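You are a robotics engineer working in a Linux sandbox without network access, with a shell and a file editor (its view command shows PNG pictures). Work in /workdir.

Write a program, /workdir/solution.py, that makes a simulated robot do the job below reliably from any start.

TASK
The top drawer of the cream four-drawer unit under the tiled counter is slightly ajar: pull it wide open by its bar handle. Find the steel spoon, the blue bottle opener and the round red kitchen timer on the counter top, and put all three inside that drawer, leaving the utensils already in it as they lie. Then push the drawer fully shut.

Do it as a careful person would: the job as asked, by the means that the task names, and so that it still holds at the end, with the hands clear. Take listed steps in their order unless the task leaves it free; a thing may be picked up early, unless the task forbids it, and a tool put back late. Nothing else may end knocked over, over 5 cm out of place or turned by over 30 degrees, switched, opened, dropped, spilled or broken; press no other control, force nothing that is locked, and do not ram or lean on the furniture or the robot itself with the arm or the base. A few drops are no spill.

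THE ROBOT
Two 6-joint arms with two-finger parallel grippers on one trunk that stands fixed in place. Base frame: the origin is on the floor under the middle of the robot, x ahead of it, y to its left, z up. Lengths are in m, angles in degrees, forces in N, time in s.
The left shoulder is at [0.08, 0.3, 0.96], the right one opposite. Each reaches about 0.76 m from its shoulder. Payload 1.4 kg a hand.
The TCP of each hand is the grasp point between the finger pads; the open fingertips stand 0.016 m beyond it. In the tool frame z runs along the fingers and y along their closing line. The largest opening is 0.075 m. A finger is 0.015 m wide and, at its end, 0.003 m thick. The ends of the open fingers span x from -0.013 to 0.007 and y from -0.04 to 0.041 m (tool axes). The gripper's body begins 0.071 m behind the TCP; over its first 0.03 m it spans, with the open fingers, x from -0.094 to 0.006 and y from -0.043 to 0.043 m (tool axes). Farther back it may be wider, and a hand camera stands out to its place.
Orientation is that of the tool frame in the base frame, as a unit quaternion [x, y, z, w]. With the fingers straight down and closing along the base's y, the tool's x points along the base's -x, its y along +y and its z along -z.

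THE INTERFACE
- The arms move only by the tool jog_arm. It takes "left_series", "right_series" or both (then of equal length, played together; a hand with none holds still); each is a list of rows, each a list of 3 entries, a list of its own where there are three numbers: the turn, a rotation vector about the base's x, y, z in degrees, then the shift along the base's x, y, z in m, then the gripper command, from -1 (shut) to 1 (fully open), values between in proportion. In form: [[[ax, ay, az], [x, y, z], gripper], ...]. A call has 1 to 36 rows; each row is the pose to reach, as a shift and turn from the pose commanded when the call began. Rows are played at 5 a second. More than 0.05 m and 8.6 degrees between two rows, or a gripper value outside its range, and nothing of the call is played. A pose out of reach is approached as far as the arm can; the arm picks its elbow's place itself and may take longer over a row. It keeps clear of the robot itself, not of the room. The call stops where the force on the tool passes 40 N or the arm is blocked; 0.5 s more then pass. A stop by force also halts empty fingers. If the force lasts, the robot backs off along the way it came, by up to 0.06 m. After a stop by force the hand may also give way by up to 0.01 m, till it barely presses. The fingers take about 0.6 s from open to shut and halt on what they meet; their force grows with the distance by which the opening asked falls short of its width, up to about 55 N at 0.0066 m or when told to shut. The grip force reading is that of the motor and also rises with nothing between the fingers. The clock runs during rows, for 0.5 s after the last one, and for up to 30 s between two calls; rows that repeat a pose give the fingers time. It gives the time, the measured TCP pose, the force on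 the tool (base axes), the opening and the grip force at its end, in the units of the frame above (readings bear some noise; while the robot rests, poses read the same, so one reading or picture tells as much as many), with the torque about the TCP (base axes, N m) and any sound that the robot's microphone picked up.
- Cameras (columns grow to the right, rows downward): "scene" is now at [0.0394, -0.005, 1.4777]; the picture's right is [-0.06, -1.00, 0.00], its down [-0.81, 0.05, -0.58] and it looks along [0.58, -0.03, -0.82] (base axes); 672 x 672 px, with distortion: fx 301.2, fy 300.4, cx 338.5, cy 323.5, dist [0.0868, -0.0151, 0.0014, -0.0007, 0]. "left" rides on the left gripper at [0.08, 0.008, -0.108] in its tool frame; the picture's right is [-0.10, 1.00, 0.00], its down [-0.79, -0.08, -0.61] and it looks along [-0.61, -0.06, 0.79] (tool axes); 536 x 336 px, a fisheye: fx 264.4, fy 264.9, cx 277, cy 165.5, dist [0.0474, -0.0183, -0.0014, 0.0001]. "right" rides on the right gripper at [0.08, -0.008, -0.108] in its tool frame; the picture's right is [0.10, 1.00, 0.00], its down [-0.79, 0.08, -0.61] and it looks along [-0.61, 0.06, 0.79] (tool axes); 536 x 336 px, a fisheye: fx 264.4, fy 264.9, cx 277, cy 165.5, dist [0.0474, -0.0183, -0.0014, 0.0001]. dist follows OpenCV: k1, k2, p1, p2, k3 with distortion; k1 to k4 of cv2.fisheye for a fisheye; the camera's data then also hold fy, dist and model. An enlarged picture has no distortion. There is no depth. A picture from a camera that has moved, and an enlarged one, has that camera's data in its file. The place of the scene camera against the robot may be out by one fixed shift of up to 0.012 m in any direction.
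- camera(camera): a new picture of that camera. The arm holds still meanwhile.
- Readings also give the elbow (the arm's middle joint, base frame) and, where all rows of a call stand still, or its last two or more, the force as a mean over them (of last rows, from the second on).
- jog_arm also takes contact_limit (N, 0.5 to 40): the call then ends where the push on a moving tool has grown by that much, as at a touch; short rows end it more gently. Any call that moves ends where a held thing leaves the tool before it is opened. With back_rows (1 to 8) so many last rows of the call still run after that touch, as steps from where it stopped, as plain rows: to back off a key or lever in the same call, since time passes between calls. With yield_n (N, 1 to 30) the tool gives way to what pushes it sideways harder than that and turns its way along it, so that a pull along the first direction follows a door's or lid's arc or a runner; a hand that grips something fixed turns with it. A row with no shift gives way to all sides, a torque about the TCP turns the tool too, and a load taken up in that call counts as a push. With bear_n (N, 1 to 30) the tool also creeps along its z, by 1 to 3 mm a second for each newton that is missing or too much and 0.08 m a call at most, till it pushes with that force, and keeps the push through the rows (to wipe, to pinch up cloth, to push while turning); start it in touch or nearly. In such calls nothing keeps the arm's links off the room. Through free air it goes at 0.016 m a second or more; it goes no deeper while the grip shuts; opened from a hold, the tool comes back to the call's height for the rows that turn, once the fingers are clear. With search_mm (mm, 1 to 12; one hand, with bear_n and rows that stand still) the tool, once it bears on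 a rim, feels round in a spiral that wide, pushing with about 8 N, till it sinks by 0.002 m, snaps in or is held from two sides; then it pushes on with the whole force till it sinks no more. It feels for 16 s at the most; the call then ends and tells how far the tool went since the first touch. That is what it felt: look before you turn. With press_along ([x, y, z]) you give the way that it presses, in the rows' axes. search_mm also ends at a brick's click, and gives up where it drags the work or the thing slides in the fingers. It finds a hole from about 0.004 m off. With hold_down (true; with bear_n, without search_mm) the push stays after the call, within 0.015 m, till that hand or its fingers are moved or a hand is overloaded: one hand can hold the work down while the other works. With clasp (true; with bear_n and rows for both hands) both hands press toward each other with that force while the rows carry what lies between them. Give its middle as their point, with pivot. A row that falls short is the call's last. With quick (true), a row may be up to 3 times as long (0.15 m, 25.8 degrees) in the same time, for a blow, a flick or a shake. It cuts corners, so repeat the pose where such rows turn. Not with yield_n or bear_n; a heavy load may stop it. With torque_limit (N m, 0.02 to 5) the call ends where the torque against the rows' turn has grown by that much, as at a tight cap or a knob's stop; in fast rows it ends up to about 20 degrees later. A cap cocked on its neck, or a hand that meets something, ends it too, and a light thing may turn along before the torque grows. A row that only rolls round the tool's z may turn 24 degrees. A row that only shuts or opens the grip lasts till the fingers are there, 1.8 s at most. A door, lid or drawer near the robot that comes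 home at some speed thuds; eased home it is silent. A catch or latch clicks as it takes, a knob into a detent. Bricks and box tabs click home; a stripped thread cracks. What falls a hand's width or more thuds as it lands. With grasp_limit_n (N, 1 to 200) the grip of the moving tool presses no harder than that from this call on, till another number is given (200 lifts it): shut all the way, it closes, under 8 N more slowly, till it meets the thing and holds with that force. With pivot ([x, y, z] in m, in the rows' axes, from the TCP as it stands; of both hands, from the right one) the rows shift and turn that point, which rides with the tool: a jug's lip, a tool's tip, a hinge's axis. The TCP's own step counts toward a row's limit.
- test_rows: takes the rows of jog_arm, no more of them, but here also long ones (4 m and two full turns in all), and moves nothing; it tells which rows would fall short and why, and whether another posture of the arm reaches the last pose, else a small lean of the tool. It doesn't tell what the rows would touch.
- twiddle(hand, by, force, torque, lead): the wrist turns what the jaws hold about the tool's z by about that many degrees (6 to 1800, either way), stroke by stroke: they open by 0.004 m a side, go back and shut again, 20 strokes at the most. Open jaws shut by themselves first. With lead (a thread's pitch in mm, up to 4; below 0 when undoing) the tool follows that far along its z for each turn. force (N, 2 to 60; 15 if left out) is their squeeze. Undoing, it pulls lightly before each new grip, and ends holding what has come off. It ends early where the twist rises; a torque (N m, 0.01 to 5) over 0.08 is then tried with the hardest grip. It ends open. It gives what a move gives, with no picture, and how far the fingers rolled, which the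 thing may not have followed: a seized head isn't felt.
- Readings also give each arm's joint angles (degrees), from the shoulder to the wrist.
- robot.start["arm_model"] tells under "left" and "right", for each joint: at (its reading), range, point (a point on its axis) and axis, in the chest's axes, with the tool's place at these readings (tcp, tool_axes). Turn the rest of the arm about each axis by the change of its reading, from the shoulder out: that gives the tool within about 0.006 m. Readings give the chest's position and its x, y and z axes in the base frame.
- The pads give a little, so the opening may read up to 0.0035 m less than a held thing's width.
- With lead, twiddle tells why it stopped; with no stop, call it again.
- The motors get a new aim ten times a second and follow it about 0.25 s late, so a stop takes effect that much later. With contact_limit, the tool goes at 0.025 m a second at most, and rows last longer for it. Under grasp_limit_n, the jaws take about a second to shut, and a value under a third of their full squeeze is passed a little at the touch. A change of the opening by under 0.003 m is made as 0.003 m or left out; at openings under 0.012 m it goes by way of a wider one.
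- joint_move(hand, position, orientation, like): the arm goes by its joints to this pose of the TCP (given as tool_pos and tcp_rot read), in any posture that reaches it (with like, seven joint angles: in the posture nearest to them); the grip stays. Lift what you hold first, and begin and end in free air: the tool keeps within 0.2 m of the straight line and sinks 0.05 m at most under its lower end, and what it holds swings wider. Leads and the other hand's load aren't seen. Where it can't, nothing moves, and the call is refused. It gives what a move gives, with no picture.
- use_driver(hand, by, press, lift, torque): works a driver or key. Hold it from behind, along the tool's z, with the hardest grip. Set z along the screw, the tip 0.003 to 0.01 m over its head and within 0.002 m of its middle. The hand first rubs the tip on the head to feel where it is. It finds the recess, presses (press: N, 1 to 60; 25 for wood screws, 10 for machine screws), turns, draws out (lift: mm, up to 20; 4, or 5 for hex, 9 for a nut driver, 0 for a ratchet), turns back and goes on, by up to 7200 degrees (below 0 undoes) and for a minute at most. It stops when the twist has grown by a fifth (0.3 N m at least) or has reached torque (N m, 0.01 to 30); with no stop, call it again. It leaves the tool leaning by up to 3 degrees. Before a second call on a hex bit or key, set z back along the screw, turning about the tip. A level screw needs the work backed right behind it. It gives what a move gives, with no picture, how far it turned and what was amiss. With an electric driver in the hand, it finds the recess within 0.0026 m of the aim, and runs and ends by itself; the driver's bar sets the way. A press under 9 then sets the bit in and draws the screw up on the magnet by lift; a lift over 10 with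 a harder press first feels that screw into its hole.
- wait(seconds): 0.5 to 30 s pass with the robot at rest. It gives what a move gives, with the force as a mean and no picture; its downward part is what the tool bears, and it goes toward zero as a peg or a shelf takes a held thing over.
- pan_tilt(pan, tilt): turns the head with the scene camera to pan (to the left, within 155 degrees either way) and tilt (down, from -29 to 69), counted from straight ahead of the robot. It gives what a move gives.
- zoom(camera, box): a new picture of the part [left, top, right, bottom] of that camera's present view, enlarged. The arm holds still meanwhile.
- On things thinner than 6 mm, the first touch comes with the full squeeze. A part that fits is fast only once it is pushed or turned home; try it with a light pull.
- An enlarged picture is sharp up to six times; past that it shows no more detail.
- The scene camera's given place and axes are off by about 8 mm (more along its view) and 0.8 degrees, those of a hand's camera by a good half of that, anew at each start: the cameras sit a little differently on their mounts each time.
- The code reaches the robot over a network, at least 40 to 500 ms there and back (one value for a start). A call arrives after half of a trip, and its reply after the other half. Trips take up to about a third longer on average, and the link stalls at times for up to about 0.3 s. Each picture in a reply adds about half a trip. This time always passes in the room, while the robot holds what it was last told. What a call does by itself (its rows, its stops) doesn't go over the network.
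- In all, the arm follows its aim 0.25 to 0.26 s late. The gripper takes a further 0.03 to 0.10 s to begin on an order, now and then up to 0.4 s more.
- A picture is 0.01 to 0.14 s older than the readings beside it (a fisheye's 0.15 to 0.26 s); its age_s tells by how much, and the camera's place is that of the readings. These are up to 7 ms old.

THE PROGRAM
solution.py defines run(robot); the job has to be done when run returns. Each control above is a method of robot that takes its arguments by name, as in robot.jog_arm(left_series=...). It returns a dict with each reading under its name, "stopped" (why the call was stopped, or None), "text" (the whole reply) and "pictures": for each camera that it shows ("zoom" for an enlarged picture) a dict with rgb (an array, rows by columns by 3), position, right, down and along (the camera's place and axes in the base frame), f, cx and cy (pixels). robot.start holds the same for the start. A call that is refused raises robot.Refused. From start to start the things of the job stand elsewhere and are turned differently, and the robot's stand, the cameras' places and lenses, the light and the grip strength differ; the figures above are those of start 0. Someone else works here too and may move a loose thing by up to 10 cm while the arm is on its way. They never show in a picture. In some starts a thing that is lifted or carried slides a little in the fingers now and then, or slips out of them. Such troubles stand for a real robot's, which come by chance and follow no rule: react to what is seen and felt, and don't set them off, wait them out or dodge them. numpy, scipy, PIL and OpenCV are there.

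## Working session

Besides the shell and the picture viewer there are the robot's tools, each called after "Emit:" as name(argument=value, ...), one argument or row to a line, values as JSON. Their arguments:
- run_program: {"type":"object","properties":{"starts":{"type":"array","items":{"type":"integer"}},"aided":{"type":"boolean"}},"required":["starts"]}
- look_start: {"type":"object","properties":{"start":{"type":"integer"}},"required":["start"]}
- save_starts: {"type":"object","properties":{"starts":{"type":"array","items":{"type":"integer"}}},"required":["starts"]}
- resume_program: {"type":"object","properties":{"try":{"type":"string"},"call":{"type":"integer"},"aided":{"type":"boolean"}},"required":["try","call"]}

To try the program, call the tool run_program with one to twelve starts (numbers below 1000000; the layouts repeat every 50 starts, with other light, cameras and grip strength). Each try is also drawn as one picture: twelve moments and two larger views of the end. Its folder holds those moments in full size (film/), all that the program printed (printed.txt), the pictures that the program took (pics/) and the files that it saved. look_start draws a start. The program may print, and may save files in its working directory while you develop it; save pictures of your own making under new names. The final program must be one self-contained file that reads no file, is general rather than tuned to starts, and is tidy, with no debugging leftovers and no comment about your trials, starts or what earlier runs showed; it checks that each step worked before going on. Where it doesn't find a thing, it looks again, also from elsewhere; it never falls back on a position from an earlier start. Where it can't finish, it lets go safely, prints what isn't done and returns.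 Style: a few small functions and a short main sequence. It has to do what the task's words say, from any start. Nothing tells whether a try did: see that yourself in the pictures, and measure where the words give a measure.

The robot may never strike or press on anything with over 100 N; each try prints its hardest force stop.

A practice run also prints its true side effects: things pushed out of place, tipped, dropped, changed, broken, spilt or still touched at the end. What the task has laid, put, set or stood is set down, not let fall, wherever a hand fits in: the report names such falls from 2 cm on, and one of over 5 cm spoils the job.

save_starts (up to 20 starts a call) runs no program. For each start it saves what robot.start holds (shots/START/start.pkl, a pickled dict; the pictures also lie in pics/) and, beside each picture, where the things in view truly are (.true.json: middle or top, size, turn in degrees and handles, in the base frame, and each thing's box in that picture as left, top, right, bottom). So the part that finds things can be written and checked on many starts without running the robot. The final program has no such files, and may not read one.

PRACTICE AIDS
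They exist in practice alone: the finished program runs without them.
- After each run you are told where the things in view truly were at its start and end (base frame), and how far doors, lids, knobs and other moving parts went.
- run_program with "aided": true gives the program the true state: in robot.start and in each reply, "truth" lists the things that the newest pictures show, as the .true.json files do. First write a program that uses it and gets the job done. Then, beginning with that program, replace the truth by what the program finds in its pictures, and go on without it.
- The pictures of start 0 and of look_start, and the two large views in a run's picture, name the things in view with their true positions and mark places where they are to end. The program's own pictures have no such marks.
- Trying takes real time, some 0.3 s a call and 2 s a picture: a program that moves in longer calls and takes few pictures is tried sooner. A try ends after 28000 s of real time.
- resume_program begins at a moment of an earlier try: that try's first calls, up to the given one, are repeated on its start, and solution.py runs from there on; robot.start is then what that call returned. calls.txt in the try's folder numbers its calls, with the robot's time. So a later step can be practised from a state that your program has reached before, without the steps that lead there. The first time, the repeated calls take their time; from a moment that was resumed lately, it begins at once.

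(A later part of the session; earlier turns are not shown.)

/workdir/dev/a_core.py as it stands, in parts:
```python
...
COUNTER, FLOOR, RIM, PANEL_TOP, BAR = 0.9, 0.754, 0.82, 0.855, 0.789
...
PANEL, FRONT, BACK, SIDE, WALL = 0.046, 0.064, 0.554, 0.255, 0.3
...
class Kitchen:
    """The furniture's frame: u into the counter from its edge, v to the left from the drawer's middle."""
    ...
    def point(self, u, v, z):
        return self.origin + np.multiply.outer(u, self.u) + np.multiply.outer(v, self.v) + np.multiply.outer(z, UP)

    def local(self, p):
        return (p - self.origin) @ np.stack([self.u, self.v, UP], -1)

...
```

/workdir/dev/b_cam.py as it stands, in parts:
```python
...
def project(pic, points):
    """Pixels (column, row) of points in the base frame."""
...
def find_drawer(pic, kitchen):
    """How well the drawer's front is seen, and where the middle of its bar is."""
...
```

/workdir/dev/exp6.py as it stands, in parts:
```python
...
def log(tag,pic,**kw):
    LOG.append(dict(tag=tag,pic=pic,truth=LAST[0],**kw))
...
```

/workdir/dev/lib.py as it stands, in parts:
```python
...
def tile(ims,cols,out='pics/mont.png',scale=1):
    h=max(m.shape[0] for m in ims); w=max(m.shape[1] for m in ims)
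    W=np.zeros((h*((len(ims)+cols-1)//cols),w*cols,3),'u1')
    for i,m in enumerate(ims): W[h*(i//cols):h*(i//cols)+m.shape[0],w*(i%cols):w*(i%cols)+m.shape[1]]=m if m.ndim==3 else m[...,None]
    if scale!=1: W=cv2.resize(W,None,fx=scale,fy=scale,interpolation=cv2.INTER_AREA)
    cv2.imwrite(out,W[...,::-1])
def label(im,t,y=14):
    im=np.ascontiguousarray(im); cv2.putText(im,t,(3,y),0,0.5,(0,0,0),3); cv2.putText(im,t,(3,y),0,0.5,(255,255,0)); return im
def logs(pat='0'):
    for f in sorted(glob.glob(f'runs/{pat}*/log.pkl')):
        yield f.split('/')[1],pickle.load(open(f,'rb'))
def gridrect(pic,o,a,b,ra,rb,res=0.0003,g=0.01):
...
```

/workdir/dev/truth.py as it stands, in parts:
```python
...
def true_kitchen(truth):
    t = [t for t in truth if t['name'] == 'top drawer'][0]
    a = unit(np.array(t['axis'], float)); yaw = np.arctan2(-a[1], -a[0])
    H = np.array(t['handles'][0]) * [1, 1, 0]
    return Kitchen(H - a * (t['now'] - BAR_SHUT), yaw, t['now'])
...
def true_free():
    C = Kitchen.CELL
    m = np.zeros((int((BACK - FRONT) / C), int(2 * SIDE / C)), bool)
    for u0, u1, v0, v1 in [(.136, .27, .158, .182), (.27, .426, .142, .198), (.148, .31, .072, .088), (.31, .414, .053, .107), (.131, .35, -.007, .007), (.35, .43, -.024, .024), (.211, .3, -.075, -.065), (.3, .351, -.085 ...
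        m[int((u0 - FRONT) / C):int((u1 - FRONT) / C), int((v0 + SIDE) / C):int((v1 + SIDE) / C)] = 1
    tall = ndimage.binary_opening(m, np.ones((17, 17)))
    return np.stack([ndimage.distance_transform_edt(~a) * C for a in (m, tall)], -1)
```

View /workdir/pics/mont.png

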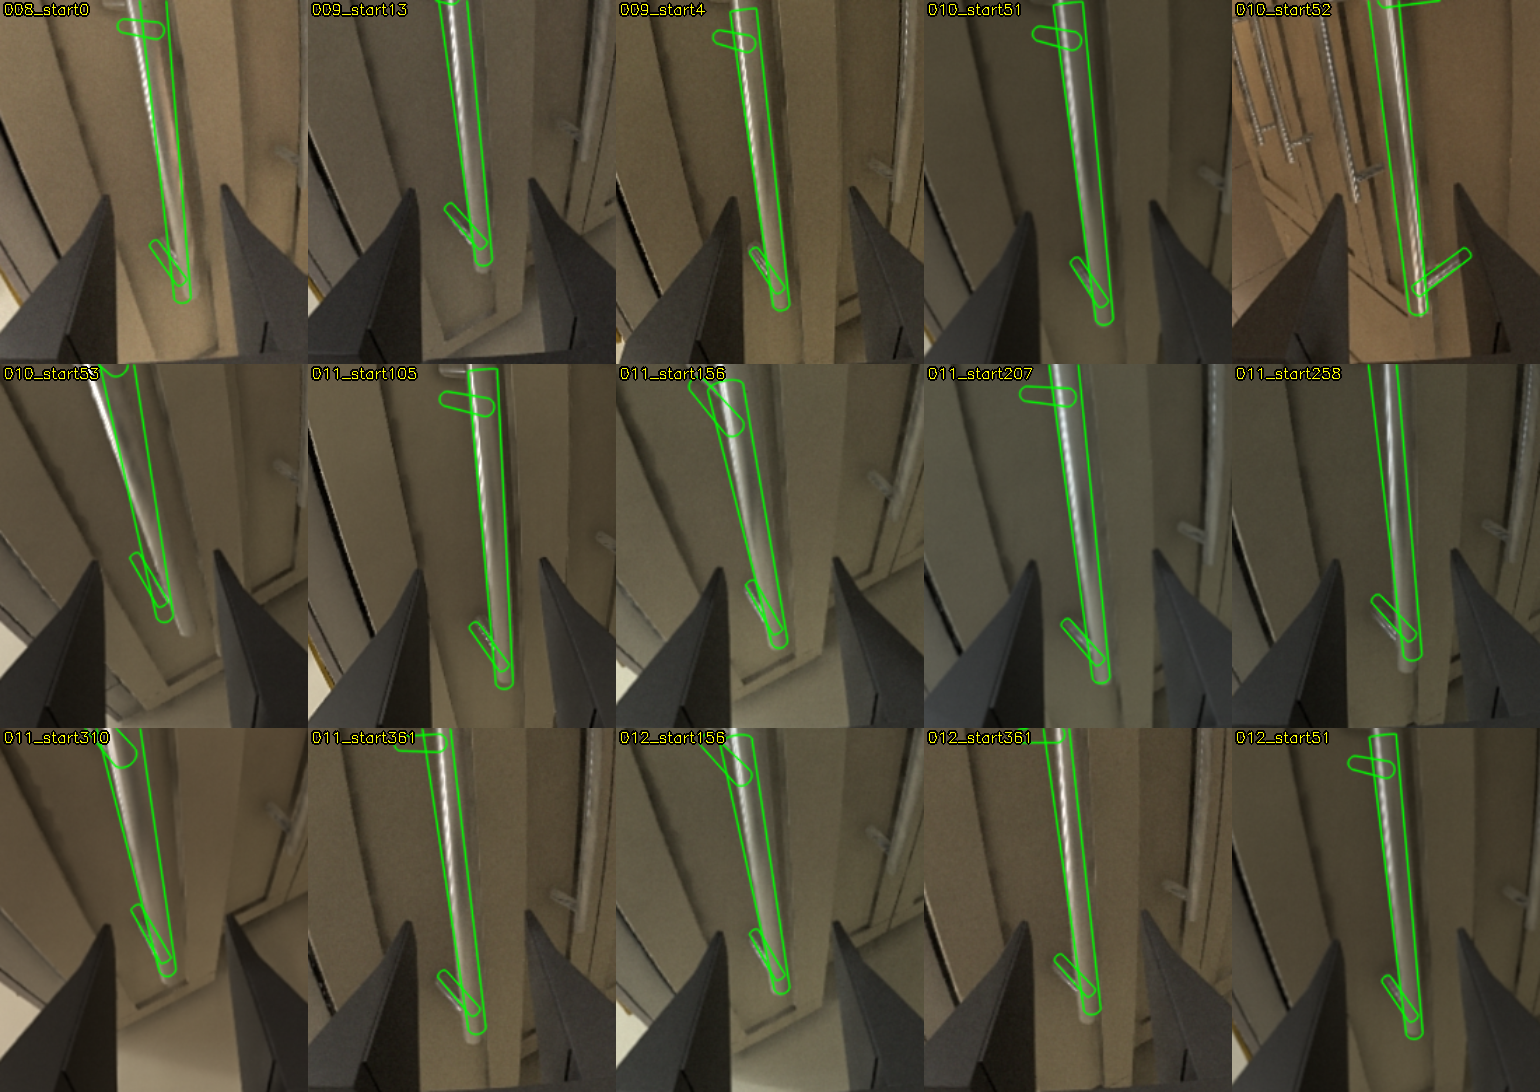

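```bash
cd /workdir; cat > dev/t8.py <<'EOF'
exec(open('dev/lib.py').read())
def disc(radius): 
    n=2*int(radius/Kitchen.CELL)+1
    return cv2.getStructuringElement(cv2.MORPH_ELLIPSE,(n,n))
def map_floor(pic,kitchen):
    eye=kitchen.local(pic['position'])
    u,v=np.meshgrid(kitchen.bar_u+np.arange(FRONT,BACK,kitchen.CELL),np.arange(-SIDE,SIDE,kitchen.CELL),indexing='ij')
    def layer(z):
        pixels=project(pic,kitchen.point(u,v,z+0*u)).astype('f4')
        return cv2.remap(sharp,pixels,None,cv2.INTER_LINEAR)
    light=cv2.GaussianBlur(np.log(pic['rgb'].astype('f4')+10),(0,0),1.2)
    sharp=np.hypot(cv2.Sobel(light,-1,1,0),cv2.Sobel(light,-1,0,1)).max(-1)/8
    def sight(z,top):
        s=(top-z)/(eye[2]-z)
        return u+s*(eye[0]-u),v+s*(eye[1]-v)
    def busy(z):
        s=(z-FLOOR)/(eye[2]-z)
        U,V=u+s*(u-eye[0]),v+s*(v-eye[1])
        def over(top): 
            t=(top-FLOOR)/(eye[2]-FLOOR); return U+t*(eye[0]-U),V+t*(eye[1]-V)
        seen=(over(PANEL_TOP)[0]>kitchen.bar_u+FRONT+0.01)&(np.abs(over(RIM)[1])<SIDE-0.01)&(np.abs(V)<SIDE-0.015)&(U>kitchen.bar_u+FRONT+0.012)&(over(COUNTER-0.04)[0]<-0.008)
        e=layer(z); m=np.uint8((e>0.022)&seen)
        m=cv2.morphologyEx(m,cv2.MORPH_CLOSE,disc(0.006)); m=ndimage.binary_fill_holes(m).astype('u1')
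        return cv2.morphologyEx(m,cv2.MORPH_OPEN,disc(0.003)),e,seen
    low,e,seen=busy(FLOOR+0.005); high,_,_=busy(FLOOR+0.052)
    return low,high,e,seen
ims=[]
for n,L in logs('0'):
    for e in L:
        if e['tag']=='drawer':
            k=true_kitchen(e['truth']); fit,bar=find_drawer(e['pic'],k); l=k.local(bar); k.origin=k.origin+l[1]*k.v+(l[0]-k.bar_u)*k.u
            low,high,E,seen=map_floor(e['pic'],k)
            tr=true_free()[...,0]==0
            im=np.dstack([np.clip(E*4000,0,255)]*3).astype('u1')[:tr.shape[0],:tr.shape[1]]; im[~seen[:245,:255],2]=120
            im2=np.dstack([low[:245,:255]*255,high[:245,:255]*255,tr*255]).astype('u1')
            ims.append(label(np.hstack([im,im2])[::-1,::-1],n+f' {fit:.2f}')); break
tile(ims[:12],3)
EOF
python dev/t8.py
```

```text
(no output)
```

View /workdir/pics/mont.png

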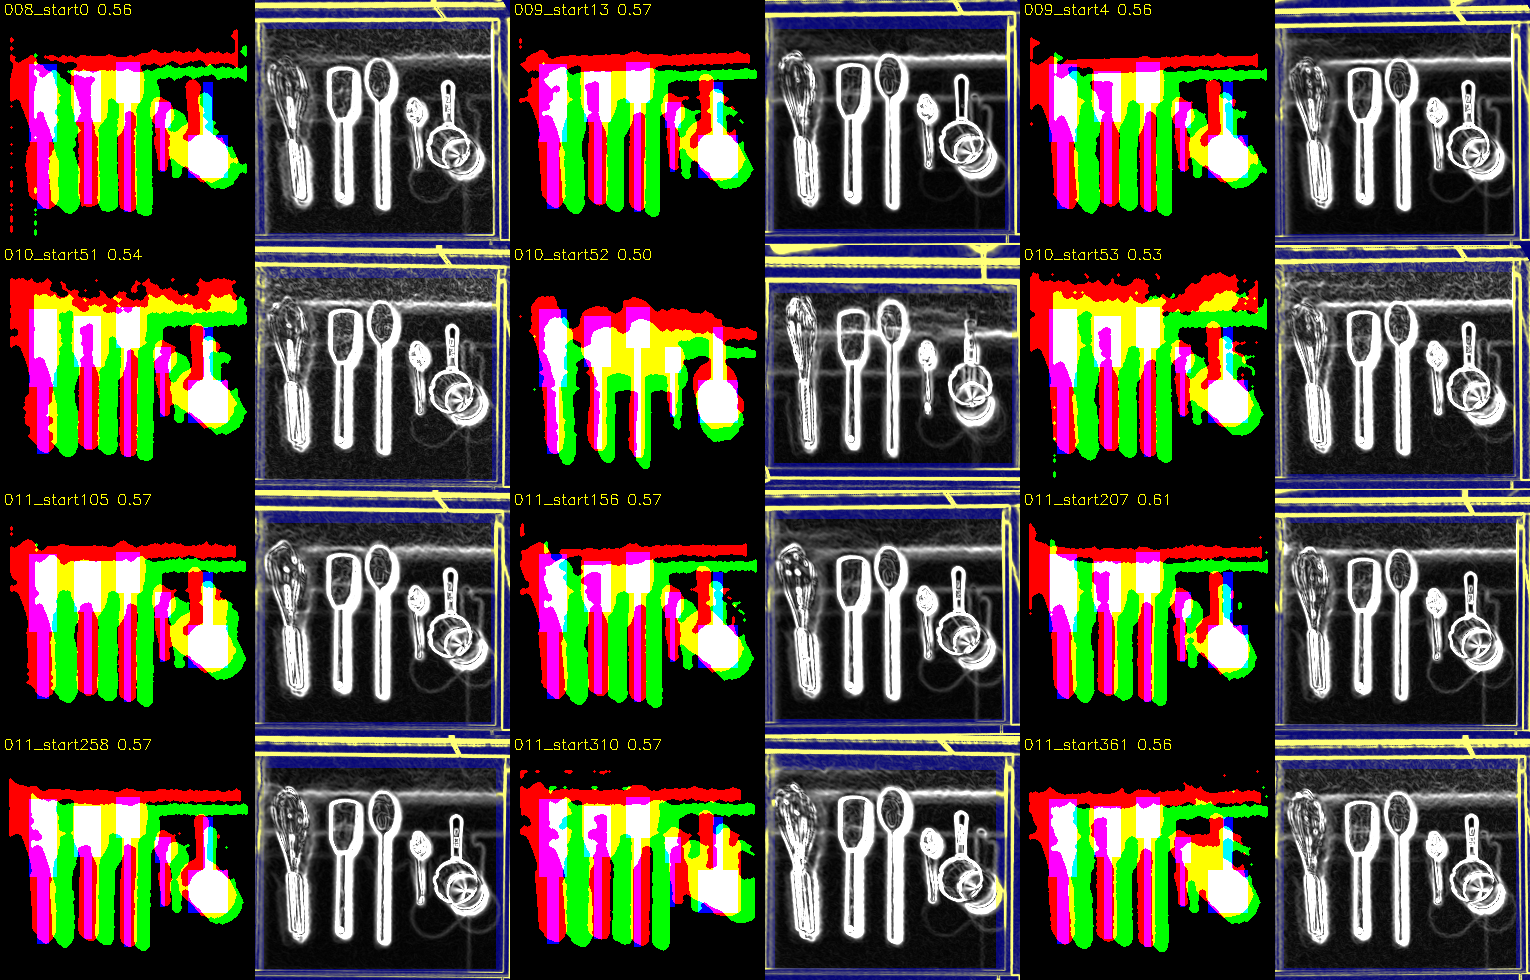

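```bash
cd /workdir; cat > dev/t8.py <<'EOF'
exec(open('dev/lib.py').read())
def disc(radius): 
    n=2*int(radius/Kitchen.CELL)+1
    return cv2.getStructuringElement(cv2.MORPH_ELLIPSE,(n,n))
def map_floor(pic,kitchen):
    u,v=np.meshgrid(kitchen.bar_u+np.arange(FRONT,BACK,kitchen.CELL),np.arange(-SIDE,SIDE,kitchen.CELL),indexing='ij')
    eye=kitchen.local(pic['position'])
    def sight(height):
        share=(height-FLOOR)/(eye[2]-FLOOR)
        return u+share*(eye[0]-u),v+share*(eye[1]-v)
    seen=((np.minimum(sight(PANEL_TOP)[0],u)>kitchen.bar_u+FRONT+0.012)&(sight(COUNTER-0.04)[0]<-0.012)
          &(np.maximum(np.abs(sight(RIM)[1]),np.abs(v))<SIDE-0.016))
    light=np.log(pic['rgb'].astype('f4')+25)
    detail=np.abs(cv2.GaussianBlur(light,(0,0),1.2)-cv2.GaussianBlur(light,(0,0),3.5)).max(-1)
    e=cv2.remap(detail,project(pic,kitchen.point(u,v,FLOOR+0.005+0*u)).astype('f4'),None,cv2.INTER_LINEAR)
    m=np.uint8((e>TH)&seen)
    m=ndimage.binary_fill_holes(cv2.morphologyEx(m,cv2.MORPH_CLOSE,disc(0.005))).astype('u1')
    m=cv2.erode(m,disc(0.002)); m=cv2.morphologyEx(m,cv2.MORPH_OPEN,disc(0.002))
    wide=cv2.dilate(cv2.erode(m,disc(0.03)),disc(0.034))&m
    labels,_=ndimage.label(m)
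    stem=np.isin(labels,labels[wide>0])&(wide==0)
    def raised(mask):
        U,V=sight(FLOOR-0.048)
        return cv2.remap(np.uint8(mask),np.float32((V+SIDE)/kitchen.CELL),np.float32((U-u[0,0])/kitchen.CELL),cv2.INTER_NEAREST)
    tall=wide&raised(wide)|raised(stem)
    return m&~wide|tall,tall,e,seen
TH=float(sys.argv[1])
ims=[]
for n,L in logs('0'):
    for e in L:
        if e['tag']=='drawer':
            k=true_kitchen(e['truth']); fit,bar=find_drawer(e['pic'],k); l=k.local(bar); k.origin=k.origin+l[1]*k.v+(l[0]-k.bar_u)*k.u
            low,high,E,seen=map_floor(e['pic'],k)
            tr=true_free()[...,0]==0
            im=np.dstack([np.clip(E*3000,0,255)]*3).astype('u1')[:tr.shape[0],:tr.shape[1]]; im[~seen[:245,:255],2]=120
            im2=np.dstack([low[:245,:255]*255,high[:245,:255]*255,tr*255]).astype('u1')
            ims.append(label(np.hstack([im,im2])[::-1,::-1],n+f' {fit:.2f}')); break
tile(ims[:12],3)
EOF
python dev/t8.py 0.04
```

```text
(no output)
```

View /workdir/pics/mont.png

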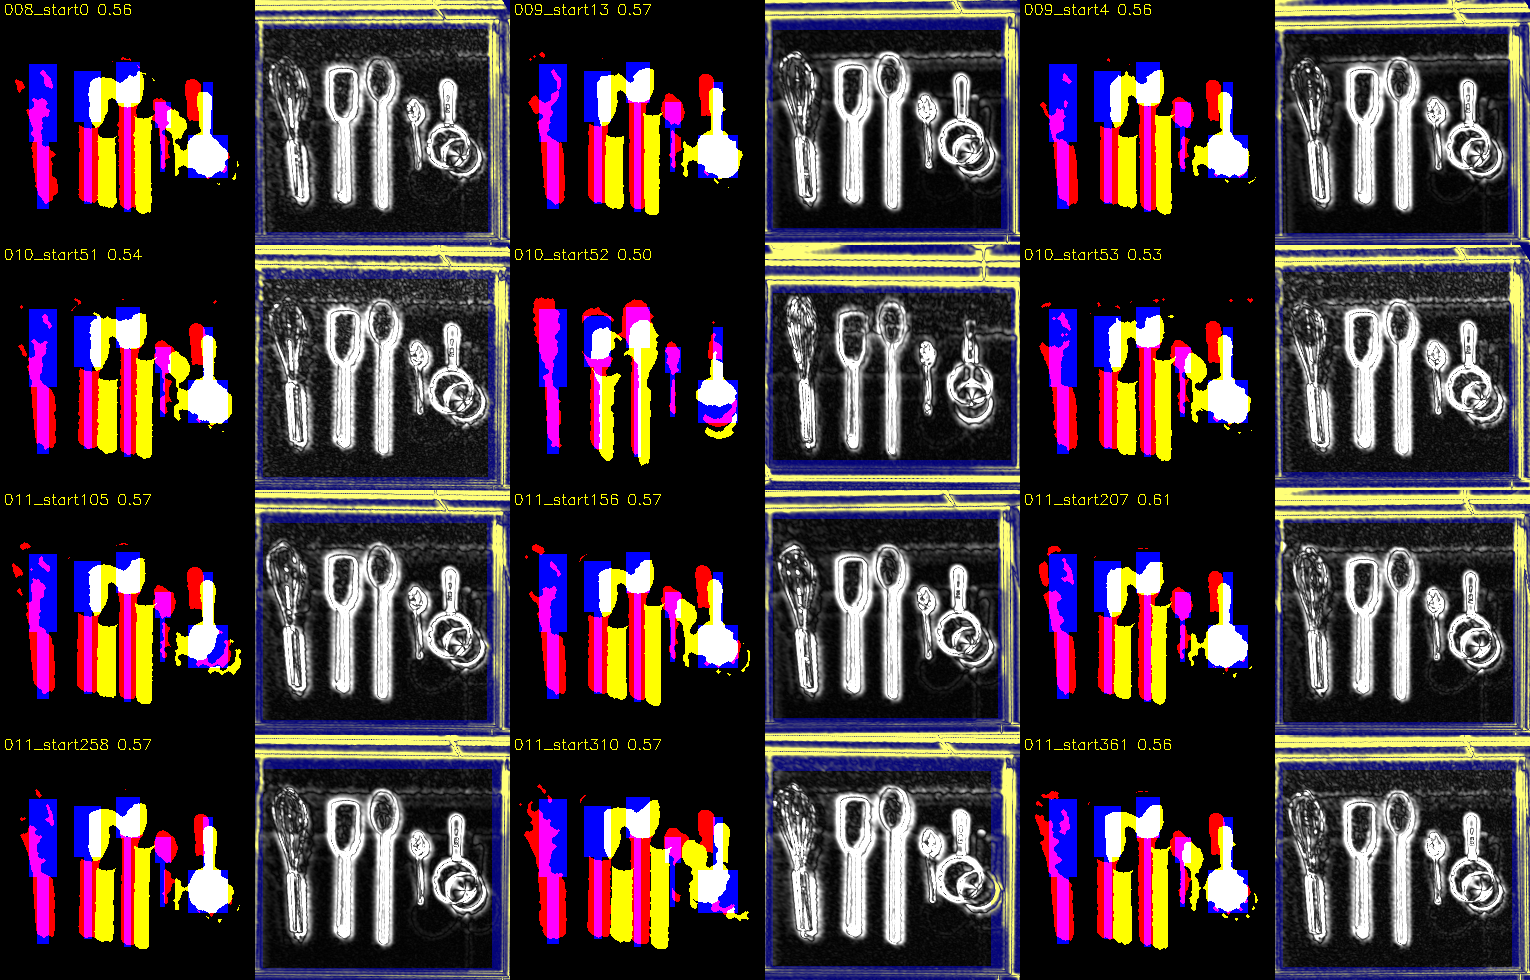

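```bash
cd /workdir; cat > dev/t9.py <<'EOF'
exec(open('dev/lib.py').read())
ims=[]
for n,L in logs('01'):
    for e in L:
        if e['tag']=='drawer':
            k=true_kitchen(e['truth']); 
            for t in e['truth']:
                if 'cup' in t['name'] and 'board' not in t['name']: print(n,t, (k.local(np.array(t['centre']))-[k.bar_u,0,0]).round(3)) if n[-2:] in('51','52') else 0
            fit,bar=find_drawer(e['pic'],k); l=k.local(bar); k.origin=k.origin+l[1]*k.v+(l[0]-k.bar_u)*k.u
            if n in('010_start52','011_start207'):
              for z in (FLOOR,FLOOR+0.052):
                ims.append(gridrect(e['pic'],k.point(k.bar_u,0,z),-k.v,k.u,(0.07,0.25),(0.15,0.45),0.0005))
            break
tile(ims,4)
EOF
python dev/t9.py
```

```text
010_start51 {'name': 'measuring cup', 'centre': [0.501, 0.036, 0.78], 'size': [0.165, 0.078, 0.052], 'yaw': -45.0, 'tilt': 0, 'foot_top_z': [0.754, 0.806], 'handles': [[0.536, 0.002, 0.804]]} [ 0.281 -0.161  0.78 ]
012_start51 {'name': 'measuring cup', 'centre': [0.501, 0.036, 0.78], 'size': [0.165, 0.078, 0.052], 'yaw': -45.0, 'tilt': 0, 'foot_top_z': [0.754, 0.806], 'handles': [[0.536, 0.002, 0.804]]} [ 0.281 -0.161  0.78 ]
```

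View /workdir/pics/mont.png

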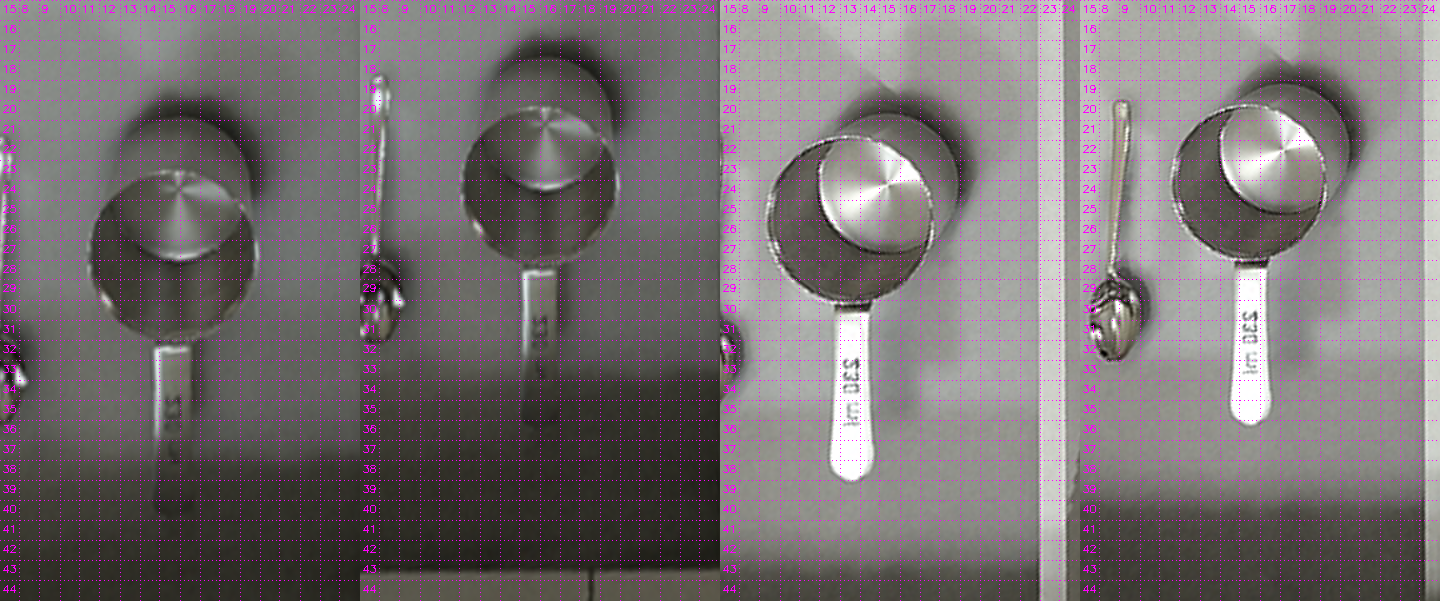

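```bash
cd /workdir; cat > dev/t9.py <<'EOF'
exec(open('dev/lib.py').read())
ims=[]
for n,L in logs('01'):
    if n in('010_start52','011_start207'):
        e=L[0]; k=true_kitchen(e['truth'])
        ims.append(gridrect(e['pic'],k.point(0,0,COUNTER),-k.v,k.u,(-0.3,0.9),(-0.05,0.7),0.0015,0.05))
        for t in e['truth']:
            if 'centre' in t and t['centre'][2]>0.89 and n[-1]=='7': print(t['name'],k.local(np.array(t['centre'])).round(2),t.get('size'))
tile(ims,2)
EOF
python dev/t9.py
```

```text
bottle opener [ 0.19 -0.29  0.91] [0.14, 0.041, 0.023]
steel spoon [ 0.19 -0.49  0.91] [0.17, 0.036, 0.016]
kitchen timer [ 0.07 -0.29  0.92] [0.062, 0.062, 0.034]
hand towel [-0.52  0.24  1.12] None
dial [ 0.07 -0.29  0.95] None
blender lid [ 0.33 -0.64  0.92] [0.136, 0.136, 0.045]
```

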